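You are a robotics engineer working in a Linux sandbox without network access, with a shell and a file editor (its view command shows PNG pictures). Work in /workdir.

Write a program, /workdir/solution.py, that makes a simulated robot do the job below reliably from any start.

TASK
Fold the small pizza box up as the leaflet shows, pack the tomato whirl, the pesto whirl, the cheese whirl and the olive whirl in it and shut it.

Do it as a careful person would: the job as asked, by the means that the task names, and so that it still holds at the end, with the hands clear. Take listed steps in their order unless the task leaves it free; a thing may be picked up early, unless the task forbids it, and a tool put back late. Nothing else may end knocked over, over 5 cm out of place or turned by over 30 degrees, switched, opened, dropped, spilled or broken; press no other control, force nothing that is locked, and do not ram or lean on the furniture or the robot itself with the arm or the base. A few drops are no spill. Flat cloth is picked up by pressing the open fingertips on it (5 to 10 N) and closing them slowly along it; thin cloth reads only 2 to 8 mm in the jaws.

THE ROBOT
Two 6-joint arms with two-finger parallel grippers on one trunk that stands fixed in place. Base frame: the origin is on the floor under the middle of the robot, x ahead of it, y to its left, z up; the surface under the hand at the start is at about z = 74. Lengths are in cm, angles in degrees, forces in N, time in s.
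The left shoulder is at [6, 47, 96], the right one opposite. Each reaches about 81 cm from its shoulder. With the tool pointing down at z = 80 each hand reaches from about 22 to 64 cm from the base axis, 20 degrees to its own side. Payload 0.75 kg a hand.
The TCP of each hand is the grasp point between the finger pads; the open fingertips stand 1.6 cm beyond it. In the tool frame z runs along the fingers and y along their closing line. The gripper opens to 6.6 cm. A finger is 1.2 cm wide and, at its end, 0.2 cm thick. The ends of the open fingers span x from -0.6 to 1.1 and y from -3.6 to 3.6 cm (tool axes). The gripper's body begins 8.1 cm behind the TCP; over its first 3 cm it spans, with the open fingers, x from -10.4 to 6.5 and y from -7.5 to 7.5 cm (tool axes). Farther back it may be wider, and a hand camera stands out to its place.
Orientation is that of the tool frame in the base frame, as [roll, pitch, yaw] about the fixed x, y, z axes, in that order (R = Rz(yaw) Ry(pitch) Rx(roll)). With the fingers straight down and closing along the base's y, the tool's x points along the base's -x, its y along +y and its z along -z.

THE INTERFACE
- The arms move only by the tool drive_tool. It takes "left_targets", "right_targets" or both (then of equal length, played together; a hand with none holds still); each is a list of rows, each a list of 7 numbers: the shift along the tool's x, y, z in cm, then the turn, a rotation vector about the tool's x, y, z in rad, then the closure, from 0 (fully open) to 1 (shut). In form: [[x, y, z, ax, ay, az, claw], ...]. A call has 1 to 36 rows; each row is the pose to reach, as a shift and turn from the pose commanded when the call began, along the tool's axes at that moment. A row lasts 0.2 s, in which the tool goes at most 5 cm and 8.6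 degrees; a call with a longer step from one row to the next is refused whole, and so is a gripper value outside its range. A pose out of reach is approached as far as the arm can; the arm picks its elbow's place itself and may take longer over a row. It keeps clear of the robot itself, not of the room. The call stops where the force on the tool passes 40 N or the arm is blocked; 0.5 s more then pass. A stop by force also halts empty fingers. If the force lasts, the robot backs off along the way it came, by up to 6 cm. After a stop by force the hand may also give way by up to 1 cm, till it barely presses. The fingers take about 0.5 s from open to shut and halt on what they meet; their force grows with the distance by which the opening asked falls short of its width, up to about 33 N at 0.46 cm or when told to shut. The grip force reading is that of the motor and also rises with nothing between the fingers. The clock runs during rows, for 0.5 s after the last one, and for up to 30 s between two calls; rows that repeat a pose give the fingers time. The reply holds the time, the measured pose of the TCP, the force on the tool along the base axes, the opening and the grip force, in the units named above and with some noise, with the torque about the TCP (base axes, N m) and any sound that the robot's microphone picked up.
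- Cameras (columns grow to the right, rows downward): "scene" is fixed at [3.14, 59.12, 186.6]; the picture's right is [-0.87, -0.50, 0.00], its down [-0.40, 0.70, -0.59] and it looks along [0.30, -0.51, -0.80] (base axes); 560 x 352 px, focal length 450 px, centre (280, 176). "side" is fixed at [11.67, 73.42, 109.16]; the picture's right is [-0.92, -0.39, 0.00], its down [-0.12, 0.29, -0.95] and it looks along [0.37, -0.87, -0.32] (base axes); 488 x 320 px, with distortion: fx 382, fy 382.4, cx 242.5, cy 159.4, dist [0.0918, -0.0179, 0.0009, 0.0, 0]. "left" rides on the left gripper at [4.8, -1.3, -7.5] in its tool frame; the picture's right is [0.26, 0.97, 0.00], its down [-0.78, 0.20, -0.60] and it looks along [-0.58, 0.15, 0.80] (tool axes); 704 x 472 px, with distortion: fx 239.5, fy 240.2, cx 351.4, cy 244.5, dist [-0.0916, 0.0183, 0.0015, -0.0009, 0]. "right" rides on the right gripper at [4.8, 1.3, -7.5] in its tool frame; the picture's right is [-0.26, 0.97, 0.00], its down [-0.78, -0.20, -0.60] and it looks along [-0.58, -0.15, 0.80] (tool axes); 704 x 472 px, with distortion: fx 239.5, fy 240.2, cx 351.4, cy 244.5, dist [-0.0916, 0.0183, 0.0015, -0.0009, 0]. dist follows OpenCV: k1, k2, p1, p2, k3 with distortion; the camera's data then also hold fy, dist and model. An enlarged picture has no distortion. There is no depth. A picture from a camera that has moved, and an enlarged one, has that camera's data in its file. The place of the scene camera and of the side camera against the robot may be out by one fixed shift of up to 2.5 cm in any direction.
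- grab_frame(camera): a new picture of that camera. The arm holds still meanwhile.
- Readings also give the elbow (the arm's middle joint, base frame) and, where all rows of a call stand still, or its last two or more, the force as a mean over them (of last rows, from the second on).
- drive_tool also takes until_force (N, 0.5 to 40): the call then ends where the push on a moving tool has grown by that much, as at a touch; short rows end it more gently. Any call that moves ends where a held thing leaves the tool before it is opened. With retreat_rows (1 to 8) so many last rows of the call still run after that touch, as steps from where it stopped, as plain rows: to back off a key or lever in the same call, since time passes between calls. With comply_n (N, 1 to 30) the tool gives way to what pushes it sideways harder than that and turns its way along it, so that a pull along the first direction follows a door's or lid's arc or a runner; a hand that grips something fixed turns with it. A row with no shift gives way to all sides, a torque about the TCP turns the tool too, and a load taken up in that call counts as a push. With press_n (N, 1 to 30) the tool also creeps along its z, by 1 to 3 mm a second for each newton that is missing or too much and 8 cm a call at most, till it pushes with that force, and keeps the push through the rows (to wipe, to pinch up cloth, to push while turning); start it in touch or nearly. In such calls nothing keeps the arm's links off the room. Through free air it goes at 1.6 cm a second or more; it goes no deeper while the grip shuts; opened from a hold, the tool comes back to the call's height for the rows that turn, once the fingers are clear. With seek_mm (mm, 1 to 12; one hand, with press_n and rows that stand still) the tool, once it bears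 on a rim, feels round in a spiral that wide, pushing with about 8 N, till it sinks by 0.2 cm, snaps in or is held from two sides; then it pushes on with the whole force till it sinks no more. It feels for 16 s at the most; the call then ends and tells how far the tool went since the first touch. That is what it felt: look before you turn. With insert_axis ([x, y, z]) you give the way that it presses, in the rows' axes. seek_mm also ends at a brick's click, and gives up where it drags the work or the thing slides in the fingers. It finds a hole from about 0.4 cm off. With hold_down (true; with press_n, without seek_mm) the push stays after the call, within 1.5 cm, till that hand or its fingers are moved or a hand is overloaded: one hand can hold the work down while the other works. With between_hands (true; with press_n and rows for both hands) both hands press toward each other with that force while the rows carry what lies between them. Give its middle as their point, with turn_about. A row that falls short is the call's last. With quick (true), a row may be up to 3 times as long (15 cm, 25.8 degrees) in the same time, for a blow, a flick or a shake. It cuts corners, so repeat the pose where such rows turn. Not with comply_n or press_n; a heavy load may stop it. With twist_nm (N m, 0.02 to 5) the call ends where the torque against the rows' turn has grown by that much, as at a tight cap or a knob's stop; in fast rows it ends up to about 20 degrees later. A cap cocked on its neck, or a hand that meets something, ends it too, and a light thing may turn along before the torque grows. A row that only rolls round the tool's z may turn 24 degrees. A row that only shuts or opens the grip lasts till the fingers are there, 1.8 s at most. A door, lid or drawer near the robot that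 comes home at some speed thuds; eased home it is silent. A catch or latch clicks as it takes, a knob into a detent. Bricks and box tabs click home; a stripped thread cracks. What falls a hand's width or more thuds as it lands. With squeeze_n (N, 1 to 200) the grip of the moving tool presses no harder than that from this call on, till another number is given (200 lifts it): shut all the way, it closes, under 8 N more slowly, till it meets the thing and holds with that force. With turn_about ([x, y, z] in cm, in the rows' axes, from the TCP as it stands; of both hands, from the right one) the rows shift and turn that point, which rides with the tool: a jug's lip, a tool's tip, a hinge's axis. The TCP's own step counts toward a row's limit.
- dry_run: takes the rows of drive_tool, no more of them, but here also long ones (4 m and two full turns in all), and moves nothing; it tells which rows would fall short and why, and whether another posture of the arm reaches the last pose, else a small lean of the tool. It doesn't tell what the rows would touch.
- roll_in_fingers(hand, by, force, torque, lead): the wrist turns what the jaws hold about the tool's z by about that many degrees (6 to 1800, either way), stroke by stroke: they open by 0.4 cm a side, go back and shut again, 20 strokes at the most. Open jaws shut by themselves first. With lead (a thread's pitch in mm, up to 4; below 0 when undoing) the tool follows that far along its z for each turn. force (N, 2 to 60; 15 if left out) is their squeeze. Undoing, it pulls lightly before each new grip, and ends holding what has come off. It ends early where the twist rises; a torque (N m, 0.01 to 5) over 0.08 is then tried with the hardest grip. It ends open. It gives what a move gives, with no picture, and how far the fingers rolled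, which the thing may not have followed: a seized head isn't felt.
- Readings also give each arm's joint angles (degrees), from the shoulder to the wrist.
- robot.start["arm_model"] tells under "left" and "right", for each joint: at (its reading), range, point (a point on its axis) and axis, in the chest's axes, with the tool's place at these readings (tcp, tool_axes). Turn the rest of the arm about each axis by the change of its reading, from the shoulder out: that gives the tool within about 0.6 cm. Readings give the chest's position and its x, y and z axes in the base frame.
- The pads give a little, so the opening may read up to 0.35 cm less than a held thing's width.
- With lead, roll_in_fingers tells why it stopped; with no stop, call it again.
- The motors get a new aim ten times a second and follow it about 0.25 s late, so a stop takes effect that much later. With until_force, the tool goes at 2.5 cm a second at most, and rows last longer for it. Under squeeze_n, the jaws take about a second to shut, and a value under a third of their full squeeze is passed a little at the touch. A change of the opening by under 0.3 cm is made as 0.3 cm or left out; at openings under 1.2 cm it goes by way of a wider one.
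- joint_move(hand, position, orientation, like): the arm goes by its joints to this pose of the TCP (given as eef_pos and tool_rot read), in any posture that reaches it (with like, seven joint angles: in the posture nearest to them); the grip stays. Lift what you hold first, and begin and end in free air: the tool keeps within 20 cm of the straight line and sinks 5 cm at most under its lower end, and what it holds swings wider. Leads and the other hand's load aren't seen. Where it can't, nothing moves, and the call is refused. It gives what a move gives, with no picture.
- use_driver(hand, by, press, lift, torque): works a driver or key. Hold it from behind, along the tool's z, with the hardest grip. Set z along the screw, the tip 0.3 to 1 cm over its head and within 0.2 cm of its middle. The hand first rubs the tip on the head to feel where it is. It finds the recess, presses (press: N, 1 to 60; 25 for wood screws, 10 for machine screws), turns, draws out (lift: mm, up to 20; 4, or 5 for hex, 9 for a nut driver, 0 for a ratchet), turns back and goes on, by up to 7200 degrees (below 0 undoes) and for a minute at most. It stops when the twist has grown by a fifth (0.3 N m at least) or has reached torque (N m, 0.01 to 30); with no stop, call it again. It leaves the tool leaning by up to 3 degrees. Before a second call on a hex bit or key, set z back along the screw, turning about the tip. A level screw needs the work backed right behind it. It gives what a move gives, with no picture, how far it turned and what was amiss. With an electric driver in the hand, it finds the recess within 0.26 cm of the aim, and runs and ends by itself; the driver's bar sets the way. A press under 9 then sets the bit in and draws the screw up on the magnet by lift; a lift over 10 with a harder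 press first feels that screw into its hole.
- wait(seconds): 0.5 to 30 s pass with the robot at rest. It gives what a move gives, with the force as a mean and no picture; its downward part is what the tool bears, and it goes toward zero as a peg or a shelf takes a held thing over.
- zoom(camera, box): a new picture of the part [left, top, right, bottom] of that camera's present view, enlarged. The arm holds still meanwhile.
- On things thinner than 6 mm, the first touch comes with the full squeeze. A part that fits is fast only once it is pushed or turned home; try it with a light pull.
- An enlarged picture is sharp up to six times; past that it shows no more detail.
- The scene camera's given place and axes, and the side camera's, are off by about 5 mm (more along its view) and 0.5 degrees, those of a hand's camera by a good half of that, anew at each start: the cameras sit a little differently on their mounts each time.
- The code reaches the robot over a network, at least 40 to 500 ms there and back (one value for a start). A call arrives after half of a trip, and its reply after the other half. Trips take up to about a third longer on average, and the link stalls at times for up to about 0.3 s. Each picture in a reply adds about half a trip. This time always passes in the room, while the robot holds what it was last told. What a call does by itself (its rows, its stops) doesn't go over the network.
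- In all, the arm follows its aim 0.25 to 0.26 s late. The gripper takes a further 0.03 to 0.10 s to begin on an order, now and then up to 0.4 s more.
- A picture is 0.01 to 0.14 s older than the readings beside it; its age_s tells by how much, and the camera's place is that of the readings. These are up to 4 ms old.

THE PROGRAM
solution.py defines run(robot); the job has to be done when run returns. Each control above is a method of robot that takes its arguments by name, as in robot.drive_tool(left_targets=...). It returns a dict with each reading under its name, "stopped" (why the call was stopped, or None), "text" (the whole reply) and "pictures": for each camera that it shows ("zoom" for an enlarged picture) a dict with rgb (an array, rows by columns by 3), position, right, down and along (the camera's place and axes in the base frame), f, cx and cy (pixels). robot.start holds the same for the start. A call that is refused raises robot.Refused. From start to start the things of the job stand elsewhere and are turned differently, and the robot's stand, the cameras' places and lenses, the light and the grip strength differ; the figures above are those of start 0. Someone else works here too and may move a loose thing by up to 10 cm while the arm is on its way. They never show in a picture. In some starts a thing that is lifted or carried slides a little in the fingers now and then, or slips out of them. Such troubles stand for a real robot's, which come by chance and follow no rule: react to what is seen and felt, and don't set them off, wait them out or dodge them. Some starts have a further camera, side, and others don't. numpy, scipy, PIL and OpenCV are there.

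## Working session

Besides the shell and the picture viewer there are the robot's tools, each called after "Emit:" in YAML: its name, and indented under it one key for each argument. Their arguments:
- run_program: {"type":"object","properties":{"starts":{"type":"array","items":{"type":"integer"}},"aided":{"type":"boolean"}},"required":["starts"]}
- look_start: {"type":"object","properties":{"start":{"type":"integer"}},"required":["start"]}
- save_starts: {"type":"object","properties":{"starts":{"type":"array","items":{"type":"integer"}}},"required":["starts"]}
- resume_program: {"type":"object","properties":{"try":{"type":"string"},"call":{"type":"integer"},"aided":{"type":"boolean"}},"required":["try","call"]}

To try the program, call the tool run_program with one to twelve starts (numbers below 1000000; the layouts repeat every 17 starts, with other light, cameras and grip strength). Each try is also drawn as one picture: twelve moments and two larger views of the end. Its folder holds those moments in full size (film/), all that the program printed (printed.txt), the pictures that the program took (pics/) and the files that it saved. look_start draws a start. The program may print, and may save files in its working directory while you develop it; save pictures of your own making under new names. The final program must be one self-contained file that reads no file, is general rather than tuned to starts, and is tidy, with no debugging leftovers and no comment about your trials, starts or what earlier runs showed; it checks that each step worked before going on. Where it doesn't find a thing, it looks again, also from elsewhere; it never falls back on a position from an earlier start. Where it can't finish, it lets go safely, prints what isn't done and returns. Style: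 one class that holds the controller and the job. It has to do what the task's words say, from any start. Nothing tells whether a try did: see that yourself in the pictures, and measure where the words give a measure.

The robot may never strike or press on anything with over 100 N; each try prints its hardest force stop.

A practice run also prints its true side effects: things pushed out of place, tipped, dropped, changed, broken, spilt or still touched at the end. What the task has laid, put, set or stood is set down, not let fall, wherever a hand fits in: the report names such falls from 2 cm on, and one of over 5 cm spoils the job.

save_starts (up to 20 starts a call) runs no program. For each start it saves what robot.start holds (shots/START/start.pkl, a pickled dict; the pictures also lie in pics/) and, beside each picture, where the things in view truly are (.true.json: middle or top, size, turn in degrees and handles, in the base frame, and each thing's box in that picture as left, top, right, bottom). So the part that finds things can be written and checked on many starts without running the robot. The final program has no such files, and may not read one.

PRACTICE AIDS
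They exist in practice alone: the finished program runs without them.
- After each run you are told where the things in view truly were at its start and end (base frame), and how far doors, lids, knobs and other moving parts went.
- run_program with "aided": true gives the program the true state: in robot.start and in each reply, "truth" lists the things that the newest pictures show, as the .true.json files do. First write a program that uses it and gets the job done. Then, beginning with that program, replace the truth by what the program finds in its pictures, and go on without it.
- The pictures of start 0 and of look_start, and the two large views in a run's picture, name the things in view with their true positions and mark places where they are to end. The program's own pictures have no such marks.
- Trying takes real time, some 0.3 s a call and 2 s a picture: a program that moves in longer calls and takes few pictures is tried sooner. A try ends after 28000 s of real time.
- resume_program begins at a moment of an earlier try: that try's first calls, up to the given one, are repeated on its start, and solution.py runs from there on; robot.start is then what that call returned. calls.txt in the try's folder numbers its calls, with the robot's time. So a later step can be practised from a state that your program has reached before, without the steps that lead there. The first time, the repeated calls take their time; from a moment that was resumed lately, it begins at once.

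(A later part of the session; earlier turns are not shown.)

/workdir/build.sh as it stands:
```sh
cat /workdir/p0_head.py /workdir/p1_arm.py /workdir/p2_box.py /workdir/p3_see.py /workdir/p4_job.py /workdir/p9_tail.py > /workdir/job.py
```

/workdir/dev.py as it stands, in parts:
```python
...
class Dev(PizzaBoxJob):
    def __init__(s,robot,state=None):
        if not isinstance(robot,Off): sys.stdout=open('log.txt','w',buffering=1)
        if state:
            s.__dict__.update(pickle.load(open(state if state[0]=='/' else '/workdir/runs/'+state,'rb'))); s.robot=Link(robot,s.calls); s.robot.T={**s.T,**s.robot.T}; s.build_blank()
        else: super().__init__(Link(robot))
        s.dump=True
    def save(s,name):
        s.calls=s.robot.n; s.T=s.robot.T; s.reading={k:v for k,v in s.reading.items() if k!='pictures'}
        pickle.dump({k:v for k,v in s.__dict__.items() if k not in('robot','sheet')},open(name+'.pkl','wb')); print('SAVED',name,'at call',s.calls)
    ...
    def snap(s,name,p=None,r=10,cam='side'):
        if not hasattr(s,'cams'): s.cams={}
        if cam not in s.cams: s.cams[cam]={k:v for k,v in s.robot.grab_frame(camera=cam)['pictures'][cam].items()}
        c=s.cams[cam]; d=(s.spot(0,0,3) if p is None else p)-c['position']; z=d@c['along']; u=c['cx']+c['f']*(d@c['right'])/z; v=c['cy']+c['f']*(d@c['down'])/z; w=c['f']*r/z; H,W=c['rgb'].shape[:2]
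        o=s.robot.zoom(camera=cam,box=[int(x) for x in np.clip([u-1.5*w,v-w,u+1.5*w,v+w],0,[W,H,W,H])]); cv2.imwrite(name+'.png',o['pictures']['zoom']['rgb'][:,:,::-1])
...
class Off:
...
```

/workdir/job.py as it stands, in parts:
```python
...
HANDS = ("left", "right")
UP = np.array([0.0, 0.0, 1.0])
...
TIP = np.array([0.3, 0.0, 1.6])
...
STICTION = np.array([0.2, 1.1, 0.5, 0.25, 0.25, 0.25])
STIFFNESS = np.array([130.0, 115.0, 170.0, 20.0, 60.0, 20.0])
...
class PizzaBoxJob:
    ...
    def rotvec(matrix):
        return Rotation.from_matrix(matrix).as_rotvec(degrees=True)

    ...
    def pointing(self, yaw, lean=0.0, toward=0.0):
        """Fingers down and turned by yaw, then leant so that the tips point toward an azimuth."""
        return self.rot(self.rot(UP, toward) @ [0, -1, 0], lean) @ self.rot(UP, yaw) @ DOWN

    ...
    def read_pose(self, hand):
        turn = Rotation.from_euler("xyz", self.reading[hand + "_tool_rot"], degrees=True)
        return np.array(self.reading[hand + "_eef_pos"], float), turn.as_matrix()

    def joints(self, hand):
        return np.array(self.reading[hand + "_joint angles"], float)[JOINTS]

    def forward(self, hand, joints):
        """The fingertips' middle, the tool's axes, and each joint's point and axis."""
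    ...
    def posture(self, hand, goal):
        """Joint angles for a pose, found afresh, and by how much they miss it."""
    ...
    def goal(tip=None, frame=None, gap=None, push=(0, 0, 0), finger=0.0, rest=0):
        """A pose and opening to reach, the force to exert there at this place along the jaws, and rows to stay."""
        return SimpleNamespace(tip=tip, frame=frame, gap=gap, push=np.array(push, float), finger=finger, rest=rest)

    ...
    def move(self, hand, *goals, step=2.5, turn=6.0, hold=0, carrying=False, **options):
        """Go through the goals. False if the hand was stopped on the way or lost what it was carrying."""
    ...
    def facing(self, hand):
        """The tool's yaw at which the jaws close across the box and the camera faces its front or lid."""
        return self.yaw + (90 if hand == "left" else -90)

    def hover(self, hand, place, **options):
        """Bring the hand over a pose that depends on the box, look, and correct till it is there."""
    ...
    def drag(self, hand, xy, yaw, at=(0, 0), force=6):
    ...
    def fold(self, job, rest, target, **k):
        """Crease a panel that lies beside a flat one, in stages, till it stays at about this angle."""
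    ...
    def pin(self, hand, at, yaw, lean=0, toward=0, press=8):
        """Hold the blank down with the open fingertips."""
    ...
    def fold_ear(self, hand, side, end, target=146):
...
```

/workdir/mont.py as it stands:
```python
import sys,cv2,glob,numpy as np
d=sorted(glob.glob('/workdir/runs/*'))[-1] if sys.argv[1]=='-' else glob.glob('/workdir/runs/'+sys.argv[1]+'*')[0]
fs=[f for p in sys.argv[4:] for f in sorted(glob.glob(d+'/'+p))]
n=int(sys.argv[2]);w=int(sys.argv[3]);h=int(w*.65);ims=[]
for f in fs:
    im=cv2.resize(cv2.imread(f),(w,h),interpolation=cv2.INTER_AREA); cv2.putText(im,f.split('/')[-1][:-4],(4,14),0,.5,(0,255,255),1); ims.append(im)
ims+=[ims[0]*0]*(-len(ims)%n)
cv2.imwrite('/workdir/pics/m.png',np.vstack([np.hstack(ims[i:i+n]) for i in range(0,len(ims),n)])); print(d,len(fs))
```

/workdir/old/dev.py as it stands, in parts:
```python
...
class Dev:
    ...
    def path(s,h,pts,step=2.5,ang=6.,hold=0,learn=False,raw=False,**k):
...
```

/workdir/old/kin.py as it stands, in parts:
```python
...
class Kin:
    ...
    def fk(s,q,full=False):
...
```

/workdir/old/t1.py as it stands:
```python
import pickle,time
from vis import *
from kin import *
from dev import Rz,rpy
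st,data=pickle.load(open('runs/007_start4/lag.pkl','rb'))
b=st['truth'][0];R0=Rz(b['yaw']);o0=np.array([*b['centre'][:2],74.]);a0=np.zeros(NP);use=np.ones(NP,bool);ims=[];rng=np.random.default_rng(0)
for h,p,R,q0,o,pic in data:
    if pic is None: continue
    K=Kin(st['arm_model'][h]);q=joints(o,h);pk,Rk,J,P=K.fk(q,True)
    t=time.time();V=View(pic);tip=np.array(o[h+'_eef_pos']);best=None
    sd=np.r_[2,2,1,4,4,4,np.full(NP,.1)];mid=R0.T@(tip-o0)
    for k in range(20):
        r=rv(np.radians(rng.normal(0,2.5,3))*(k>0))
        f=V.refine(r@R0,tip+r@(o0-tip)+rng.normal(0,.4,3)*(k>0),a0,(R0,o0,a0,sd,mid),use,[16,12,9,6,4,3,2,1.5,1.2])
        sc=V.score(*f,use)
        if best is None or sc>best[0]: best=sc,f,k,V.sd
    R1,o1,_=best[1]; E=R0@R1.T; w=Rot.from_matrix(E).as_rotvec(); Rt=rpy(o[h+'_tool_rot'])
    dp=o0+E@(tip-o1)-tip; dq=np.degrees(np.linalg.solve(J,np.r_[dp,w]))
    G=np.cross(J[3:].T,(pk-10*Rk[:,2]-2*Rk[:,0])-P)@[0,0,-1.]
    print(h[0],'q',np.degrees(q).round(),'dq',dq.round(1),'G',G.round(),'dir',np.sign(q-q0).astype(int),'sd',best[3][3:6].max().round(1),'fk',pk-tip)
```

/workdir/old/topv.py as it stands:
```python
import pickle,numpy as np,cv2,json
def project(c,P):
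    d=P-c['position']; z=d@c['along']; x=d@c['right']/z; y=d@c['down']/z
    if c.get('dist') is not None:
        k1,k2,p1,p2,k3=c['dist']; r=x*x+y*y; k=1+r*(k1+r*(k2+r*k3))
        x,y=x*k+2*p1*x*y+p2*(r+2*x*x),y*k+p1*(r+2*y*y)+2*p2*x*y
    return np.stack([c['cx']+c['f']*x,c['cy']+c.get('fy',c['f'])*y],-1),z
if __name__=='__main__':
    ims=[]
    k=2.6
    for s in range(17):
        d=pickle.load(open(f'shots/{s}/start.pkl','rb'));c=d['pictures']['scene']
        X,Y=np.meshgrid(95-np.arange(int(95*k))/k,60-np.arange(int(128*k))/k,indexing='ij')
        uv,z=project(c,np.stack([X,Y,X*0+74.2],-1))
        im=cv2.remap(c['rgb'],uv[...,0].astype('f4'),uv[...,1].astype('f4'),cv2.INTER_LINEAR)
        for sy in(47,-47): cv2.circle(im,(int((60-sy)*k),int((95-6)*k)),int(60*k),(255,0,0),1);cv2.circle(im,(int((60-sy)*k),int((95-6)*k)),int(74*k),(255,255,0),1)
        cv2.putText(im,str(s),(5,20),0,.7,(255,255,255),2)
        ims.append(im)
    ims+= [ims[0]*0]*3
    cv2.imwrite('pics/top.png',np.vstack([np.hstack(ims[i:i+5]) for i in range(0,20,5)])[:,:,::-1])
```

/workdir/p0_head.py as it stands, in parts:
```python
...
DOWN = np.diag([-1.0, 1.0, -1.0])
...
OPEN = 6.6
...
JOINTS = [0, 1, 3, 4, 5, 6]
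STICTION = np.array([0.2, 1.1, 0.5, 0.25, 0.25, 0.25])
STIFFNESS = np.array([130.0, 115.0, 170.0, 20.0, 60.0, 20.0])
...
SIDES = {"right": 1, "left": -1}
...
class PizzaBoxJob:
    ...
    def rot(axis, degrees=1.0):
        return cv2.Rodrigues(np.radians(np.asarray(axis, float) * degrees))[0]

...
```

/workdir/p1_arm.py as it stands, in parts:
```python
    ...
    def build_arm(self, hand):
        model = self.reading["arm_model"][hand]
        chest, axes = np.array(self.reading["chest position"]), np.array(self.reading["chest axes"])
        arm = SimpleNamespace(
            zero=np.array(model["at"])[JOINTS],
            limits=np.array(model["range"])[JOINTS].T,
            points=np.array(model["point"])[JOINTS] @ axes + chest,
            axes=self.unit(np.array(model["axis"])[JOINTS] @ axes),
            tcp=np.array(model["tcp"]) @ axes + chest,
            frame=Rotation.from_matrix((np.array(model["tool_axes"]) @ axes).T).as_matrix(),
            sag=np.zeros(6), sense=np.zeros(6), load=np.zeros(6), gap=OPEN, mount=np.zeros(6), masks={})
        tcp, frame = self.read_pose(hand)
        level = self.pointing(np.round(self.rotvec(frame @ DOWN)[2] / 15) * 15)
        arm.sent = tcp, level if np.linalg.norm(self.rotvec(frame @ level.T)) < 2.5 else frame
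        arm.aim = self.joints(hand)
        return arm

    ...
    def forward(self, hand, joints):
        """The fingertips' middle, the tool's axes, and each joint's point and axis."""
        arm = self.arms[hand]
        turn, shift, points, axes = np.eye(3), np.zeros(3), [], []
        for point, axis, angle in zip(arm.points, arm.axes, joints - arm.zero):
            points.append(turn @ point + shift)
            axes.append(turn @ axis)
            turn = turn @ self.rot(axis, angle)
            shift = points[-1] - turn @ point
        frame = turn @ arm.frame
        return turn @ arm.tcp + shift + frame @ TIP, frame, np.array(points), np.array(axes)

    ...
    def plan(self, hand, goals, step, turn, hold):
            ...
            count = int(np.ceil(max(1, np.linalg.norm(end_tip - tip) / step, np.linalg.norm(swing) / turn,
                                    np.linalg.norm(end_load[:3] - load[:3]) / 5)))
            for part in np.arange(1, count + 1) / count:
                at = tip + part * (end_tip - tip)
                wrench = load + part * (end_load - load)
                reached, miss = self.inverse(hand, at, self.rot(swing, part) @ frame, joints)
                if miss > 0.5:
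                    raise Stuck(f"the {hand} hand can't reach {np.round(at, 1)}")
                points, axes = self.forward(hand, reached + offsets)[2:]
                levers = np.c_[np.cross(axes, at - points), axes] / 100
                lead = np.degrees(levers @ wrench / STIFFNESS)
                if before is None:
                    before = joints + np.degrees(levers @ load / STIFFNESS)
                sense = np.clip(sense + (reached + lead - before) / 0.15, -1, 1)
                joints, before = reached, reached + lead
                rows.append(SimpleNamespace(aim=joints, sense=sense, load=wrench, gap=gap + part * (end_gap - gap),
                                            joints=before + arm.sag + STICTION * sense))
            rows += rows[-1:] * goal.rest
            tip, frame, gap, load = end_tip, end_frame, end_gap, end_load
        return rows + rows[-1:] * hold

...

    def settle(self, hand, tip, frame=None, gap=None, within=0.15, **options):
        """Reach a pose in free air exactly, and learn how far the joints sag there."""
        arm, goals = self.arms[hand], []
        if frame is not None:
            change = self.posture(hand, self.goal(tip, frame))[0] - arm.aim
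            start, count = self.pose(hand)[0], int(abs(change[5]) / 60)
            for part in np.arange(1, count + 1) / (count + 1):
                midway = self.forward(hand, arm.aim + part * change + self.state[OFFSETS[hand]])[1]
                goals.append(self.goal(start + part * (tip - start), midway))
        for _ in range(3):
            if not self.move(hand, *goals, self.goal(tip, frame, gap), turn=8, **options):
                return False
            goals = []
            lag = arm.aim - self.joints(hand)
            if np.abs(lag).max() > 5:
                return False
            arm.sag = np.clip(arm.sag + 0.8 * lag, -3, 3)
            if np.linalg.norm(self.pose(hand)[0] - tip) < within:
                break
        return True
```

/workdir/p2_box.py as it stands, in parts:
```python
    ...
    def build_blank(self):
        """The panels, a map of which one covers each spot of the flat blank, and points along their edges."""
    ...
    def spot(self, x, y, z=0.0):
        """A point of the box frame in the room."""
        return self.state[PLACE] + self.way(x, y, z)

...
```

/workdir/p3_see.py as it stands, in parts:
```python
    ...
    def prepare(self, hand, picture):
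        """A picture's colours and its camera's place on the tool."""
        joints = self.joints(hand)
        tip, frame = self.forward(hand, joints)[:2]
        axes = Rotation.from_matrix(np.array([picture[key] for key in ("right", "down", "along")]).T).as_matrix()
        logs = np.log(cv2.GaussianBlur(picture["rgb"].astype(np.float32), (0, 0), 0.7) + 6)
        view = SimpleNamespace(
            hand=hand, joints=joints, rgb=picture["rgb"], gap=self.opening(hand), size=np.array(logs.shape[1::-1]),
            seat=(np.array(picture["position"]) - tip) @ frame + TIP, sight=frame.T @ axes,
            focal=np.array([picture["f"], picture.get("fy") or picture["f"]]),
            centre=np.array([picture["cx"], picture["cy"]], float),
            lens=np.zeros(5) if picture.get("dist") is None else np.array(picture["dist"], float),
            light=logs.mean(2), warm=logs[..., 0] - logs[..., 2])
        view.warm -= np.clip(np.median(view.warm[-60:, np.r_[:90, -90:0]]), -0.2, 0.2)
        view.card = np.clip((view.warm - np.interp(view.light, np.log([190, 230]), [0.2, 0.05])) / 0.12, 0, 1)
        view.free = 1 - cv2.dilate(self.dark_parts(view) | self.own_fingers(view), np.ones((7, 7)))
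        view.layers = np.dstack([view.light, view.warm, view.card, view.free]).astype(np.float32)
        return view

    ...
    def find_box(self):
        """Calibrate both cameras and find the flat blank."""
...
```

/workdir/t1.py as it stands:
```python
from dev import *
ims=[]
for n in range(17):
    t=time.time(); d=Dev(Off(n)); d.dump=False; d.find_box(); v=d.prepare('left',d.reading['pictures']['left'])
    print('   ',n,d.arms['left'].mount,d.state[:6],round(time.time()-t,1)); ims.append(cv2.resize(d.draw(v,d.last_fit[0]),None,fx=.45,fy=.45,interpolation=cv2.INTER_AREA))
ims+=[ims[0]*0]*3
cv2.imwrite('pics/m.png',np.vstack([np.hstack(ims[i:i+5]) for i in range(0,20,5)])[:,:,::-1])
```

```bash
cd /workdir; cat > solution.py <<'E'
import sys
sys.path.insert(0,'/workdir')
from dev import *
import job as J
@guard
def run(robot):
    d=Dev(robot); J.STICTION[:]=0; rng=np.random.default_rng(1); out=[]
    s0={h:(d.arms[h].sent,d.read_pose(h),d.joints(h)) for h in HANDS}
    for h,k in (('left',1),('right',-1)):
        a=d.arms[h]; n=0
        while n<26:
            p=np.array([rng.uniform(30,50),k*rng.uniform(8,32),rng.uniform(84,92)]); R=d.pointing(rng.uniform(-110,110),rng.choice([0,25,45]),rng.uniform(0,360))
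            q0,miss=d.posture(h,d.goal(p,R))
            if miss>.05 or q0[1]>62 or abs(q0[5])>150 or (p-21*R[:,2])[0]<27 or q0[4]<25 or q0[4]>115: continue
            n+=1; sg=rng.choice([-1,1],6); pre=[]
            t,RR=d.forward(h,(a.aim+q0)/2)[:2]; pre=[d.goal(t+[0,0,4],RR)]
            for f in (1,-1):
                gs=[d.goal(*d.forward(h,q0+f*x*sg)[:2]) for x in (-3,-2,-1,0)]
                ok=d.move(h,*pre,*gs,turn=8,step=4); pre=[]
                out.append((h,a.aim.copy(),d.joints(h),f*sg,ok,d.read_pose(h),d.reading[h+'_force'],d.reading[h+'_wrist_torque']))
        d.move(h,d.goal(np.array([35,k*45,95.]),d.pointing(0)))
    pickle.dump((out,s0,d.arms),open('lag.pkl','wb')); print(len(out))
E
```

```text
(no output)
```

Emit:
run_program:
  starts: [7,2]
  aided: true

```text
start 7: the program ran to its end; ended at 291 s after 106 calls; force stops 0; side effects: none; picture: runs/030_start7/film.png
truly, at the start (base frame, cm): small pizza box middle [41.1, 7.8, 74.1], turned -177.0 degrees; tomato whirl middle [35.7, -35.6, 75.5], turned -81.0 degrees; small pizza box inside top [41.1, 7.7, 74.3], turned -177.0 degrees; pesto whirl middle [37.1, -44.1, 75.5], turned -11.0 degrees; cheese whirl middle [44.2, -34.2, 75.5], turned 59.0 degrees; olive whirl middle [45.6, -42.7, 75.5], turned 129.0 degrees; small pizza box right back ear middle [31.0, -3.9, 74.1], turned to 0.0 degrees (shut 90.0, open 0.0); small pizza box right side middle [30.4, 7.3, 74.1], turned to -0.0 degrees (shut 90.0, open 0.0); small pizza box back wall middle [41.7, -3.4, 74.1], turned to -0.0 degrees (shut 90.0, open 0.0); small pizza box right lid wing middle [32.6, -14.9, 74.1], turned to 0.0 degrees (shut 90.0, open 0.0); small pizza box lid middle [42.2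, -14.1, 74.1], turned to 0.0 degrees (shut 90.0, open 0.0); small pizza box right front ear middle [29.8, 18.5, 74.1], turned to -0.0 degrees (shut 90.0, open 0.0); small pizza box left back ear middle [52.4, -2.8, 74.1], turned to 0.0 degrees (shut 90.0, open 0.0); small pizza box front wall middle [40.5, 19.0, 74.1], turned to -0.0 degrees (shut 90.0, open 0.0); small pizza box left side middle [51.8, 8.4, 74.1], turned to -0.0 degrees (shut 90.0, open 0.0); small baking tray middle [40.7, -39.2, 74.5], turned -81.0 degrees
truly, at the end (base frame, cm): small pizza box middle [41.1, 7.8, 74.1], turned -177.0 degrees; tomato whirl middle [35.7, -35.6, 75.5], turned -81.0 degrees; small pizza box inside top [41.1, 7.7, 74.3], turned -177.0 degrees; pesto whirl middle [37.1, -44.1, 75.5], turned -11.0 degrees; cheese whirl middle [44.2, -34.2, 75.5], turned 59.0 degrees; olive whirl middle [45.6, -42.7, 75.5], turned 129.0 degrees; small baking tray middle [40.7, -39.2, 74.5], turned -81.0 degrees; small pizza box inner wall middle [40.2, 24.8, 74.1], turned to -0.0 degrees (shut 90.0, open 0.0); small pizza box lid flap middle [42.8, -24.3, 74.1], turned to 0.0 degrees (shut 90.0, open 0.0); small pizza box wall top middle [40.4, 21.9, 74.1], turned to -0.0 degrees (shut 90.0, open 0.0); small pizza box front wall middle [40.5, 19.0, 74.1], turned to -0.0 degrees (shut 90.0, open 0.0); small pizza box right front ear middle [29.8, 18.5, 74.1], turned to -0.0 degrees (shut 90.0, open 0.0); small pizza box right lid wing middle [32.6, -14.9, 74.1], turned to 0.0 degrees (shut 90.0, open 0.0); small pizza box left front ear middle [51.2, 19.6, 74.1], turned to -0.0 degrees (shut 90.0, open 0.0); small pizza box lid middle [42.2, -14.1, 74.1], turned to 0.0 degrees (shut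 90.0, open 0.0); small pizza box left lid wing middle [51.9, -13.9, 74.1], turned to 0.0 degrees (shut 90.0, open 0.0)
truly, parts that move: small pizza box right back ear turns from 90 (shut) to 0 (open) degrees: 0 at the start, 0 to 0 on the way, 0 at the end; small pizza box right side turns from 90 (shut) to 0 (open) degrees: -0 at the start, -0 to -0 on the way, -0 at the end; small pizza box back wall turns from 90 (shut) to 0 (open) degrees: -0 at the start, -0 to -0 on the way, -0 at the end; small pizza box right lid wing turns from 90 (shut) to 0 (open) degrees: 0 at the start, 0 to 0 on the way, 0 at the end; small pizza box lid turns from 90 (shut) to 0 (open) degrees: 0 at the start, 0 to 0 on the way, 0 at the end; small pizza box right front ear turns from 90 (shut) to 0 (open) degrees: -0 at the start, -0 to -0 on the way, -0 at the end; small pizza box left back ear turns from 90 (shut) to 0 (open) degrees: 0 at the start, 0 to 0 on the way, 0 at the end; small pizza box front wall turns from 90 (shut) to 0 (open) degrees: -0 at the start, -0 to -0 on the way, -0 at the end

start 2: the program ran to its end; ended at 310 s after 106 calls; force stops 0; side effects: none; picture: runs/030_start2/film.png
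truly, at the start (base frame, cm): small pizza box middle [53.0, 21.6, 74.1], turned 158.0 degrees; tomato whirl middle [44.3, -30.4, 75.5], turned -121.0 degrees; small pizza box inside top [52.9, 21.5, 74.3], turned 158.0 degrees; pesto whirl middle [39.8, -37.8, 75.5], turned -51.0 degrees; cheese whirl middle [51.6, -34.8, 75.5], turned 19.0 degrees; olive whirl middle [47.2, -42.2, 75.5], turned 89.0 degrees; small baking tray middle [45.7, -36.3, 74.5], turned -121.0 degrees; small pizza box right lid wing middle [35.5, 4.8, 74.1], turned to 0.0 degrees (shut 90.0, open 0.0); small pizza box right back ear middle [38.8, 15.4, 74.1], turned to 0.0 degrees (shut 90.0, open 0.0); small pizza box lid middle [44.6, 1.4, 74.1], turned to 0.0 degrees (shut 90.0, open 0.0); small pizza box lid flap middle [40.7, -8.1, 74.1], turned to 0.0 degrees (shut 90.0, open 0.0); small pizza box back wall middle [48.7, 11.3, 74.1], turned to -0.0 degrees (shut 90.0, open 0.0); small pizza box left lid wing middle [53.4, -2.6, 74.1], turned to 0.0 degrees (shut 90.0, open 0.0); small pizza box right side middle [43.1, 25.7, 74.1], turned to -0.0 degrees (shut 90.0, open 0.0); small pizza box left back ear middle [58.6, 7.2, 74.1], turned to 0.0 degrees (shut 90.0, open 0.0)
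truly, at the end (base frame, cm): small pizza box middle [53.0, 21.6, 74.1], turned 158.0 degrees; tomato whirl middle [44.3, -30.4, 75.5], turned -121.0 degrees; small pizza box inside top [52.9, 21.5, 74.3], turned 158.0 degrees; pesto whirl middle [39.8, -37.8, 75.5], turned -51.0 degrees; cheese whirl middle [51.6, -34.8, 75.5], turned 19.0 degrees; olive whirl middle [47.2, -42.2, 75.5], turned 89.0 degrees; small baking tray middle [45.7, -36.3, 74.5], turned -121.0 degrees; small pizza box right front ear middle [47.4, 36.1, 74.1], turned to -0.0 degrees (shut 90.0, open 0.0); small pizza box right side middle [43.1, 25.7, 74.1], turned to -0.0 degrees (shut 90.0, open 0.0); small pizza box wall top middle [58.4, 34.7, 74.1], turned to -0.0 degrees (shut 90.0, open 0.0); small pizza box inner wall middle [59.5, 37.3, 74.1], turned to -0.0 degrees (shut 90.0, open 0.0); small pizza box front wall middle [57.3, 32.0, 74.1], turned to -0.0 degrees (shut 90.0, open 0.0); small pizza box right back ear middle [38.8, 15.4, 74.1], turned to 0.0 degrees (shut 90.0, open 0.0); green collar middle [46.0, -77.0, 75.1], turned 0.0 degrees; green teat cover middle [57.0, -76.0, 76.3], turned 0.0 degrees; small pizza box left front ear middle [67.2, 27.9, 74.1], turned to -0.0 degrees (shut 90.0, open 0.0)
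truly, parts that move: small pizza box right lid wing turns from 90 (shut) to 0 (open) degrees: 0 at the start, 0 to 0 on the way, 0 at the end; small pizza box right back ear turns from 90 (shut) to 0 (open) degrees: 0 at the start, 0 to 0 on the way, 0 at the end; small pizza box lid turns from 90 (shut) to 0 (open) degrees: 0 at the start, 0 to 0 on the way, 0 at the end; small pizza box lid flap turns from 90 (shut) to 0 (open) degrees: 0 at the start, 0 to 0 on the way, 0 at the end; small pizza box back wall turns from 90 (shut) to 0 (open) degrees: -0 at the start, -0 to -0 on the way, -0 at the end; small pizza box left lid wing turns from 90 (shut) to 0 (open) degrees: 0 at the start, 0 to 0 on the way, 0 at the end; small pizza box right side turns from 90 (shut) to 0 (open) degrees: -0 at the start, -0 to -0 on the way, -0 at the end; small pizza box left back ear turns from 90 (shut) to 0 (open) degrees: 0 at the start, 0 to 0 on the way, 0 at the end
```

```bash
cd /workdir; ./lg 2; ./lg
```

```text
/workdir/runs/030_start2/
104
/workdir/runs/030_start7/
104
```

```bash
cd /workdir; cat > t2.py <<'E'
from dev import *
for n in (7,2):
    out,s0,arms=pickle.load(open(f'runs/030_start{n}/lag.pkl','rb')); d=Dev(Off(n))
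    for h in HANDS:
        o=[x for x in out if x[0]==h]; A=[];b=[];S=[];Q=[];fk=[]
        print(n,h,'start rot err',d.rotvec(s0[h][1][1]@s0[h][0][1].T),'oks',sum(x[4] for x in o))
        for x,y in zip(o[::2],o[1::2]):
            if not(x[4] and y[4]): continue
            q=x[1]; l1,l2=x[1]-x[2],y[1]-y[2]; S.append((l1-l2)/2*x[3]); Q.append(q)
            tip,R,P,X=d.forward(h,q); Jm=np.c_[np.radians(np.cross(X,tip-P)),X].T; Ji=np.linalg.inv(Jm)
            t2,R2=d.forward(h,x[2])[:2]; fk.append(np.r_[t2-R2@TIP-x[5][0],d.rotvec(R2@x[5][1].T)])
            c=s0[h][0][0]; tw=np.c_[np.r_[np.eye(3),np.zeros((3,3))],np.r_[np.radians(np.cross(np.eye(3),tip-c)).T,np.eye(3)]]
            def g(p,k): t=np.einsum('ij,ij->i',X,np.cross(p-P,-UP))/100; t[k:]=0; return np.degrees(t/STIFFNESS)
            G=[g(P[2],2),g(P[4],3),g(tip,6),g(tip+10*R[:,0],6)-g(tip,6),g(tip+10*R[:,1],6)-g(tip,6),g(tip+10*R[:,2],6)-g(tip,6)]
            A.append(np.c_[Ji@tw,np.array(G).T]); b.append((l1+l2)/2)
        A=np.array(A);b=np.array(b);S=np.array(S);Q=np.array(Q)
        print('  stic',S.mean(0),S.std(0),'sag',b.mean(0),b.std(0)); print('  fk',np.mean(fk,0),np.std(fk,0))
        for cols in (range(6),range(12),[0,1,2,3,4,5,8]):
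            cols=list(cols);M=A[:,:,cols].reshape(-1,len(cols)); w=np.linalg.lstsq(M,b.ravel(),rcond=None)[0]; print('  ',w,'res',(b-(M@w).reshape(-1,6)).std(0))
        print('   corr',[round(np.corrcoef(S[:,j],Q[:,1])[0,1],2) for j in range(6)], np.polyfit(Q[:,1],S[:,1],1))
E
python3 t2.py
```

```text
7 left start rot err [ 0.8  0.5 -0.1] oks 52
  stic [0.12 1.1  0.5  0.17 0.22 0.18] [0.07 0.12 0.11 0.15 0.12 0.2 ] sag [ 0.03 -0.36  0.7  -0.28 -1.37  0.24] [0.07 0.37 0.27 0.39 0.26 0.54]
  fk [-0.   -0.   -0.    0.02  0.01 -0.01] [0.03 0.02 0.03 0.05 0.05 0.04]
   [ 0.09  0.03 -0.24 -0.2  -0.89  0.18] res [0.07 0.22 0.2  0.28 0.16 0.22]
   [   0.01    0.09   -1.12    0.42   -0.03    0.15   -3.33  238.47 -241.73    7.41    0.05  520.23] res [0.07 0.13 0.21 0.11 0.16 0.13]
   [ 0.05  0.06 -0.53  0.01 -0.57  0.17 -1.33] res [0.07 0.2  0.2  0.27 0.17 0.18]
   corr [np.float64(0.25), np.float64(0.47), np.float64(0.33), np.float64(0.15), np.float64(0.04), np.float64(0.11)] [0.   1.01]
7 right start rot err [-0.1  0.3  0.1] oks 52
  stic [0.18 1.11 0.42 0.15 0.32 0.26] [0.07 0.12 0.17 0.13 0.13 0.17] sag [-0.05 -0.77  0.13  0.26 -0.31 -0.03] [0.08 0.32 0.35 0.24 0.21 0.3 ]
  fk [-0.    0.01 -0.01  0.01 -0.    0.01] [0.02 0.02 0.03 0.04 0.05 0.04]
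   [-0.15 -0.14  0.19  0.56 -0.44 -0.08] res [0.11 0.25 0.24 0.23 0.15 0.23]
   [  -0.06   -0.03   -0.5    -0.24    0.69   -0.15   -0.64 -113.13  107.72   -3.12    0.19 -234.52] res [0.08 0.15 0.17 0.08 0.13 0.13]
   [-0.13 -0.12  0.06  0.37 -0.2  -0.09 -1.06] res [0.1  0.23 0.2  0.25 0.14 0.2 ]
   corr [np.float64(0.11), np.float64(-0.06), np.float64(-0.41), np.float64(0.35), np.float64(0.02), np.float64(0.07)] [-0.    1.12]
2 left start rot err [ 0.7  0.4 -0.1] oks 52
  stic [0.18 1.06 0.47 0.17 0.31 0.18] [0.08 0.15 0.13 0.12 0.13 0.15] sag [ 0.03 -0.24  0.12 -0.2  -0.93  0.17] [0.08 0.35 0.23 0.28 0.21 0.39]
  fk [-0.02 -0.01 -0.   -0.    0.01  0.01] [0.03 0.03 0.03 0.04 0.05 0.05]
   [-0.02  0.   -0.09 -0.22 -0.79  0.06] res [0.08 0.28 0.22 0.3  0.16 0.24]
   [    0.05    -0.04    -1.04     0.53     0.25     0.02    -2.74 -2134.82  2130.73   -66.68     0.86 -4597.78] res [0.07 0.14 0.21 0.12 0.15 0.15]
   [-0.01 -0.01 -0.38  0.02 -0.44  0.05 -1.47] res [0.08 0.25 0.2  0.31 0.17 0.2 ]
   corr [np.float64(-0.31), np.float64(0.5), np.float64(-0.18), np.float64(0.03), np.float64(-0.11), np.float64(0.22)] [0.01 0.93]
2 right start rot err [-0.2  0.5  0.1] oks 52
  stic [0.18 1.03 0.58 0.23 0.28 0.17] [0.07 0.18 0.19 0.08 0.17 0.16] sag [-0.   -0.87  0.25  0.27 -0.47 -0.05] [0.07 0.38 0.4  0.33 0.24 0.38]
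  fk [ 0.   -0.01  0.    0.01 -0.01 -0.02] [0.02 0.02 0.03 0.06 0.05 0.05]
   [-0.12 -0.06  0.2   0.64 -0.59 -0.03] res [0.1  0.27 0.26 0.23 0.21 0.22]
   [  -0.16   -0.05   -0.56   -0.17    0.57   -0.11   -1.09 -284.53  279.05   -8.37    0.28 -603.86] res [0.07 0.13 0.22 0.09 0.18 0.12]
   [-0.13 -0.07  0.06  0.45 -0.35 -0.04 -1.05] res [0.09 0.24 0.23 0.25 0.2  0.19]
   corr [np.float64(0.03), np.float64(0.07), np.float64(0.17), np.float64(-0.31), np.float64(-0.08), np.float64(0.31)] [0.   1.01]
```

```bash
cd /workdir; cat > t2.py <<'E'
from dev import *
D=[]
for n in (7,2):
    out,s0,arms=pickle.load(open(f'runs/030_start{n}/lag.pkl','rb')); d=Dev(Off(n))
    for h in HANDS:
        o=[x for x in out if x[0]==h]; A=[];b=[];Gs=[]
        for x,y in zip(o[::2],o[1::2]):
            q=x[1]; l1,l2=x[1]-x[2],y[1]-y[2]
            tip,R,P,X=d.forward(h,q); Jm=np.c_[np.radians(np.cross(X,tip-P)),X].T; Ji=np.linalg.inv(Jm)
            c=s0[h][0][0]; tw=np.c_[np.r_[np.eye(3),np.zeros((3,3))],np.r_[np.radians(np.cross(np.eye(3),tip-c)).T,np.eye(3)]]
            def g(p,k): t=np.einsum('ij,ij->i',X,np.cross(p-P,-UP))/100; t[k:]=0; return t
            W=tip-21.6*R[:,2]-.3*R[:,0]
            Gs.append([g(W,3),g(W+10*R[:,2],6)-g(W,6),g(W+10*R[:,0],6)-g(W,6)])
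            A.append(Ji@tw); b.append((l1+l2)/2)
        A=np.array(A);b=np.array(b);G=np.array(Gs); D.append((A,b,G))
        # free gain per joint and feature
        cols=[(0,1),(0,2),(1,2),(1,3),(1,4),(2,3),(2,4),(2,5)]
        F=np.zeros((len(b),6,len(cols)))
        for k,(f,j) in enumerate(cols): F[:,j,k]=G[:,f,j]
        M=np.concatenate([A,F],2).reshape(-1,6+len(cols)); w=np.linalg.solve(M.T@M+np.diag([.05]*6+[.0005]*len(cols)),M.T@b.ravel()); print(n,h,w,'res',(b-(M@w).reshape(-1,6)).std(0))
        F=np.degrees(G/STIFFNESS).transpose(0,2,1)
        M=np.concatenate([A,F],2).reshape(-1,9); w=np.linalg.solve(M.T@M+np.diag([.05]*6+[.0005]*3),M.T@b.ravel()); print('    ',w,'res',(b-(M@w).reshape(-1,6)).std(0))
E
python3 t2.py
```

```text
7 left [ 0.08  0.03 -1.22  0.44  0.03  0.16 -2.93 -0.15 -2.67 -3.61  1.3   0.09 -0.13  2.15] res [0.07 0.12 0.19 0.11 0.15 0.12]
     [-0.03  0.11 -1.14  0.43  0.02  0.16 -4.45 -1.32  0.07] res [0.07 0.13 0.22 0.11 0.16 0.13]
7 right [-0.05 -0.03 -0.49 -0.24  0.64 -0.15 -2.8  -1.78 -2.64 -4.9  -2.99  0.52 -0.24  1.  ] res [0.08 0.15 0.16 0.08 0.13 0.12]
     [-0.06 -0.04 -0.48 -0.24  0.66 -0.15 -5.51 -2.09  0.22] res [0.08 0.15 0.17 0.09 0.13 0.13]
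2 left [ 0.11 -0.09 -1.09  0.53  0.27  0.04 -3.04 -0.87 -3.52 -3.19  0.09 -0.42  0.9   1.51] res [0.07 0.14 0.19 0.12 0.14 0.14]
     [ 0.03 -0.04 -1.08  0.55  0.3   0.03 -5.37 -1.27 -0.03] res [0.07 0.14 0.21 0.13 0.15 0.14]
2 right [-0.15 -0.06 -0.52 -0.2   0.51 -0.09 -2.83 -1.75  0.32 -5.38 -2.74 -0.15  0.62  1.43] res [0.07 0.14 0.21 0.1  0.18 0.12]
     [-0.16 -0.06 -0.52 -0.18  0.51 -0.1  -5.62 -1.97  0.1 ] res [0.07 0.13 0.21 0.1  0.18 0.12]
```

```bash
cd /workdir
python3 - <<'E'
s=open('p0_head.py').read()
s=s.replace("STICTION = np.array([0.2, 1.1, 0.5, 0.25, 0.25, 0.25])","STICTION = np.array([0.16, 1.08, 0.5, 0.18, 0.28, 0.2])\nWEIGHT, WEIGHT_BEHIND = 5.3, 18.4")
open('p0_head.py','w').write(s)
s=open('p1_arm.py').read()
s=s.replace("sag=np.zeros(6), sense=np.zeros(6), load=np.zeros(6), gap=OPEN, mount=np.zeros(6), masks={})","sense=np.zeros(6), load=np.zeros(6), gap=OPEN, mount=np.zeros(6), gain=0.9)")
s=s.replace('''        tcp, frame = self.read_pose(hand)
        level = self.pointing(np.round(self.rotvec(frame @ DOWN)[2] / 15) * 15)
        arm.sent = tcp, level if np.linalg.norm(self.rotvec(frame @ level.T)) < 2.5 else frame
        arm.aim = self.joints(hand)
''','''        arm.sent, arm.aim = self.read_pose(hand), self.joints(hand)
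''')
s=s.replace("""                points, axes = self.forward(hand, reached + offsets)[2:]
""","""                _, axes_now, points, axes = self.forward(hand, reached + offsets)
""")
s=s.replace("""                if before is None:""","""                weight = WEIGHT * np.r_[UP, np.cross(UP, WEIGHT_BEHIND * axes_now[:, 2])]
                droop = np.degrees(levers @ weight / STIFFNESS)
                if before is None:""")
s=s.replace("before + arm.sag + STICTION * sense","before + droop + STICTION * sense")
a=s.index("            lag = arm.aim - self.joints(hand)")
s=s[:a]+'''            (aimed, aimed_frame), (now, now_frame) = (self.forward(hand, q)[:2] for q in (arm.aim, self.joints(hand)))
            miss, arm.aim = np.linalg.norm(now - aimed), self.joints(hand)
            if miss > 3:
                return False
            tcp, sent = arm.sent
            turned = self.rot(self.rotvec(now_frame @ aimed_frame.T), arm.gain) @ sent
            arm.sent, arm.gain = (tcp + (sent - turned) @ TIP + arm.gain * (now - aimed), turned), max(0.7 * arm.gain, 0.4)
            if miss < within:
                break
        return True
'''
s=s.replace("within=0.15","within=0.2").replace("how far the joints sag there","what pose the arm was truly told")
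open('p1_arm.py','w').write(s)
s=open('dev.py').read()
s=s.replace("s.build_blank()\n","s.build_blank()\n            for a in s.arms.values(): a.gain=getattr(a,'gain',.9)\n")
open('dev.py','w').write(s)
E
sh build.sh
cat > solution.py <<'E'
import sys
sys.path.insert(0,'/workdir')
from dev import *
@guard
def run(robot):
    d=Dev(robot); d.find_box()
    d.hover('left',lambda:d.goal(d.spot(0,0,16),d.pointing(d.facing('left')+45,15,-45)))
    d.drag('left',(39,16),180); d.save('drag')
    for side,k in SIDES.items():
        job=SimpleNamespace(hand='left',panel=side+' side',at=(8.15*k,-2),outer=-k,width=5.1)
        d.fold(job,78,152)
    d.save('sides')
    d.pin('right',(0,22),180)
    d.save('pin')
    for side in SIDES:
        d.fold_ear('left',side,-1,152)
    d.hover('left',lambda:d.goal(d.spot(0,-10,12),d.pointing(d.facing('left')),OPEN))
    d.save('ears'); d.snap('ears',r=14)
E
```

```text
(no output)
```

Emit:
run_program:
  starts: [7]
  aided: true

```text
start 7: the program ran to its end; ended at 5 s after 3 calls; force stops 0; side effects: none; picture: runs/031_start7/film.png
truly, at the start (base frame, cm): small pizza box middle [41.1, 7.8, 74.1], turned -177.0 degrees; tomato whirl middle [35.7, -35.6, 75.5], turned -81.0 degrees; small pizza box inside top [41.1, 7.7, 74.3], turned -177.0 degrees; pesto whirl middle [37.1, -44.1, 75.5], turned -11.0 degrees; cheese whirl middle [44.2, -34.2, 75.5], turned 59.0 degrees; olive whirl middle [45.6, -42.7, 75.5], turned 129.0 degrees; small pizza box right back ear middle [31.0, -3.9, 74.1], turned to 0.0 degrees (shut 90.0, open 0.0); small pizza box right side middle [30.4, 7.3, 74.1], turned to -0.0 degrees (shut 90.0, open 0.0); small pizza box back wall middle [41.7, -3.4, 74.1], turned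 to -0.0 degrees (shut 90.0, open 0.0); small pizza box right lid wing middle [32.6, -14.9, 74.1], turned to 0.0 degrees (shut 90.0, open 0.0); small pizza box lid middle [42.2, -14.1, 74.1], turned to 0.0 degrees (shut 90.0, open 0.0); small pizza box right front ear middle [29.8, 18.5, 74.1], turned to -0.0 degrees (shut 90.0, open 0.0); small pizza box left back ear middle [52.4, -2.8, 74.1], turned to 0.0 degrees (shut 90.0, open 0.0); small pizza box front wall middle [40.5, 19.0, 74.1], turned to -0.0 degrees (shut 90.0, open 0.0); small pizza box left side middle [51.8, 8.4, 74.1], turned to -0.0 degrees (shut 90.0, open 0.0); small baking tray middle [40.7, -39.2, 74.5], turned -81.0 degrees
truly, at the end (base frame, cm): small pizza box middle [41.1, 7.8, 74.1], turned -177.0 degrees; tomato whirl middle [35.7, -35.6, 75.5], turned -81.0 degrees; small pizza box inside top [41.1, 7.7, 74.3], turned -177.0 degrees; pesto whirl middle [37.1, -44.1, 75.5], turned -11.0 degrees; cheese whirl middle [44.2, -34.2, 75.5], turned 59.0 degrees; olive whirl middle [45.6, -42.7, 75.5], turned 129.0 degrees; small pizza box right side middle [30.4, 7.3, 74.1], turned to -0.0 degrees (shut 90.0, open 0.0); small pizza box left side middle [51.8, 8.4, 74.1], turned to -0.0 degrees (shut 90.0, open 0.0); small pizza box front wall middle [40.5, 19.0, 74.1], turned to -0.0 degrees (shut 90.0, open 0.0); small pizza box back wall middle [41.7, -3.4, 74.1], turned to -0.0 degrees (shut 90.0, open 0.0); small pizza box wall top middle [40.4, 21.9, 74.1], turned to -0.0 degrees (shut 90.0, open 0.0); small pizza box right front ear middle [29.8, 18.5, 74.1], turned to -0.0 degrees (shut 90.0, open 0.0); small pizza box left front ear middle [51.2, 19.6, 74.1], turned to -0.0 degrees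 (shut 90.0, open 0.0); small pizza box right back ear middle [31.0, -3.9, 74.1], turned to 0.0 degrees (shut 90.0, open 0.0); small pizza box left back ear middle [52.4, -2.8, 74.1], turned to 0.0 degrees (shut 90.0, open 0.0); small pizza box inner wall middle [40.2, 24.8, 74.1], turned to -0.0 degrees (shut 90.0, open 0.0)
truly, parts that move: small pizza box right back ear turns from 90 (shut) to 0 (open) degrees: 0 at the start, 0 to 0 on the way, 0 at the end; small pizza box right side turns from 90 (shut) to 0 (open) degrees: -0 at the start, -0 to -0 on the way, -0 at the end; small pizza box back wall turns from 90 (shut) to 0 (open) degrees: -0 at the start, -0 to -0 on the way, -0 at the end; small pizza box right lid wing turns from 90 (shut) to 0 (open) degrees: 0 at the start, 0 to 0 on the way, 0 at the end; small pizza box lid turns from 90 (shut) to 0 (open) degrees: 0 at the start, 0 to 0 on the way, 0 at the end; small pizza box right front ear turns from 90 (shut) to 0 (open) degrees: -0 at the start, -0 to -0 on the way, -0 at the end; small pizza box left back ear turns from 90 (shut) to 0 (open) degrees: 0 at the start, 0 to 0 on the way, 0 at the end; small pizza box front wall turns from 90 (shut) to 0 (open) degrees: -0 at the start, -0 to -0 on the way, -0 at the end
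```

```bash
cd /workdir; ./lg | grep -v ' ear l\| shut'
```

```text
/workdir/runs/031_start7/
 0 look l ok 65/113 s0 box 40.7,7.6,182 err(-0.4,-0.2,-1) 
 3 look l FAIL -8/122 s1 box 40.6,7.5,182 err(-0.5,-0.3,-1) 
 3 look l FAIL -8/122 s0 box 40.7,7.5,183 err(-0.4,-0.3,-0) 
Traceback (most recent call last):
  File "/workdir/dev.py", line 59, in run
    try: f(robot)
  File "solution.py", line 7, in run
    d.hover('left',lambda:d.goal(d.spot(0,0,16),d.pointing(d.facing('left')+45,15,-45)))
  File "/workdir/job.py", line 638, in hover
    raise Stuck("the box isn't to be seen")
job.Stuck: the box isn't to be seen
```

```bash
cd /workdir; python3 mont.py - 2 704 'v003.jpg' 'pics/*3_left.png' 'pics/*4_left.png'; cat runs/031_start7/calls.txt
```

```text
/workdir/runs/031_start7 2
1 3.1 s drive_tool
2 4.1 s drive_tool
3 4.4 s grab_frame
```

View /workdir/pics/m.png

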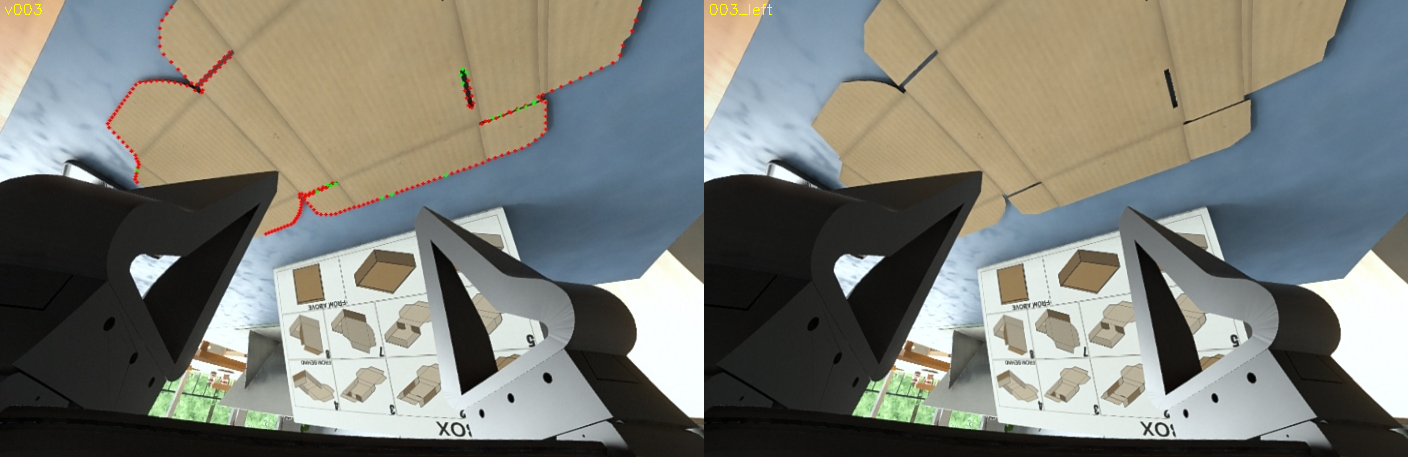

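```bash
cd /workdir; python3 - <<'E'
import cv2,numpy as np,glob
for f in ['runs/031_start7/pics/003_left.png','runs/031_start7/pics/000_left.png']+sorted(glob.glob('runs/028_start7/pics/*left.png'))[::4]+[f'shots/{n}/pics/000_left.png' for n in range(17)]:
    im=cv2.imread(f)[:,:,::-1].astype(np.float32); l=np.log(cv2.GaussianBlur(im,(0,0),.7)+6); w=l[...,0]-l[...,2]; g=l.mean(2)
    hist,e=np.histogram(w[:230][(w[:230]>.12)&(g[:230]>4.4)],np.arange(.1,1.2,.03))
    fing=np.r_[w[300:400,10:90].ravel(),w[400:440,570:640].ravel()]
    print(f[-32:],'corner %.2f rail %.2f fing %.2f mode %.2f'%(np.median(w[-60:,np.r_[:90,-90:0]]),np.median(w[-15:]),np.median(fing),e[hist.argmax()]),im[80,400],im[350,40])
E
```

```text
uns/031_start7/pics/003_left.png corner 0.13 rail 0.19 fing 0.01 mode 0.34 [171. 152. 116.] [16. 17. 16.]
uns/031_start7/pics/000_left.png corner -0.01 rail 0.05 fing -0.03 mode 0.31 [86. 61. 37.] [69. 72. 71.]
uns/028_start7/pics/101_left.png corner -0.05 rail -0.05 fing -0.04 mode 0.31 [122. 152. 175.] [175. 183. 184.]
uns/028_start7/pics/143_left.png corner 0.05 rail 0.04 fing -0.03 mode 0.37 [ 82. 102. 118.] [30. 31. 30.]
uns/028_start7/pics/173_left.png corner 0.05 rail 0.04 fing -0.02 mode 0.37 [ 83. 103. 119.] [31. 31. 30.]
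uns/028_start7/pics/222_left.png corner 0.03 rail 0.05 fing -0.03 mode 0.34 [105. 131. 152.] [31. 31. 32.]
shots/0/pics/000_left.png corner 0.03 rail 0.00 fing -0.02 mode 0.31 [137. 171. 199.] [44. 46. 44.]
shots/1/pics/000_left.png corner 0.14 rail 0.16 fing 0.18 mode 0.46 [121.  79.  42.] [4. 3. 2.]
shots/2/pics/000_left.png corner -0.08 rail -0.07 fing -0.12 mode 0.22 [175. 131.  85.] [39. 40. 39.]
shots/3/pics/000_left.png corner 0.13 rail 0.14 fing 0.13 mode 0.43 [105.  71.  41.] [30. 29. 24.]
shots/4/pics/000_left.png corner -0.04 rail -0.03 fing -0.02 mode 0.28 [112.  87.  68.] [32. 33. 32.]
shots/5/pics/000_left.png corner 0.05 rail 0.07 fing 0.14 mode 0.40 [133.  93.  52.] [34. 34. 29.]
shots/6/pics/000_left.png corner 0.06 rail 0.02 fing 0.01 mode 0.37 [113. 138. 156.] [56. 58. 56.]
shots/7/pics/000_left.png corner -0.01 rail 0.05 fing -0.03 mode 0.31 [86. 61. 37.] [69. 72. 71.]
shots/8/pics/000_left.png corner -0.00 rail 0.00 fing -0.07 mode 0.31 [108. 139. 166.] [73. 77. 81.]
shots/9/pics/000_left.png corner 0.07 rail 0.04 fing 0.02 mode 0.40 [85. 58. 35.] [45. 45. 43.]
shots/10/pics/000_left.png corner 0.05 rail 0.07 fing 0.14 mode 0.40 [136. 104.  72.] [34. 31. 28.]
shots/11/pics/000_left.png corner 0.13 rail 0.05 fing 0.15 mode 0.40 [112. 137. 153.] [34. 32. 29.]
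shots/12/pics/000_left.png corner 0.02 rail 0.02 fing 0.11 mode 0.37 [109. 134. 156.] [31. 30. 27.]
shots/13/pics/000_left.png corner 0.08 rail 0.09 fing 0.07 mode 0.40 [ 93. 109. 125.] [25. 23. 21.]
shots/14/pics/000_left.png corner -0.04 rail -0.03 fing 0.03 mode 0.31 [199. 178. 145.] [36. 36. 36.]
shots/15/pics/000_left.png corner 0.10 rail 0.05 fing 0.10 mode 0.40 [193. 168. 129.] [32. 30. 27.]
shots/16/pics/000_left.png corner 0.07 rail 0.05 fing 0.12 mode 0.40 [166. 141. 110.] [19. 17. 16.]
```

```bash
cd /workdir; python3 - <<'E'
s=open('p3_see.py').read()
s=s.replace("""        view.warm -= np.clip(np.median(view.warm[-60:, np.r_[:90, -90:0]]), -0.2, 0.2)
        view.card = np.clip((view.warm - np.interp(view.light, np.log([190, 230]), [0.2, 0.05])) / 0.12, 0, 1)
""","""        arm = self.arms[hand]
        if arm.cast is None:
            arm.cast = np.clip(np.median(view.warm[-60:, np.r_[:90, -90:0]]), -0.15, 0.15)
        view.warm -= arm.cast
        view.card = np.clip((view.warm - np.interp(view.light, np.log([190, 230]), [0.12, 0.03])) / 0.1, 0, 1)
""")
open('p3_see.py','w').write(s)
s=open('p1_arm.py').read()
s=s.replace("mount=np.zeros(6), gain=0.9)","gain=0.9, mount=np.zeros(6), cast=None)")
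open('p1_arm.py','w').write(s)
E
sh build.sh; python3 t1.py | grep look
```

```text
 0 look l ok 82/144 s2 box 32.2,11.1,212 err(-1.0,-0.4,3) 
 0 look l ok 60/108 s2 box 41.8,13.7,175 err(0.7,0.7,-0) 
 0 look l ok 37/71 s1 box 53.3,22.0,157 err(0.3,0.4,-1) 
 0 look l ok 60/102 s0 box 38.3,13.3,203 err(-0.3,0.2,0) 
 0 look l ok 45/86 s1 box 47.3,12.4,181 err(1.0,0.3,-1) 
 0 look l ok 55/102 s1 box 43.4,12.2,170 err(-0.6,-0.5,-2) 
 0 look l ok 59/113 s0 box 40.5,9.5,151 err(-0.6,-0.2,-0) 
 0 look l ok 67/113 s0 box 40.7,7.6,182 err(-0.4,-0.2,-1) 
 0 look l ok 61/105 s1 box 43.8,9.8,170 err(0.7,-1.5,-4) 
 0 look l ok 60/106 s1 box 42.7,6.4,182 err(-1.6,-0.2,1) 
 0 look l ok 61/105 s0 box 35.9,14.3,181 err(0.8,-0.2,-2) 
 0 look l ok 64/115 s1 box 49.0,10.8,178 err(-0.6,1.0,3) 
 0 look l ok 57/99 s1 box 49.1,20.9,173 err(-0.3,0.5,1) 
 0 look l ok 80/137 s2 box 32.2,10.3,198 err(-1.0,-0.6,-2) 
 0 look l ok 64/111 s0 box 32.9,11.6,161 err(-0.2,0.4,0) 
 0 look l ok 59/110 s2 box 30.6,18.6,252 err(-0.4,-0.7,0) 
 0 look l ok 79/136 s0 box 34.6,9.5,174 err(-1.0,-0.2,1) 
```

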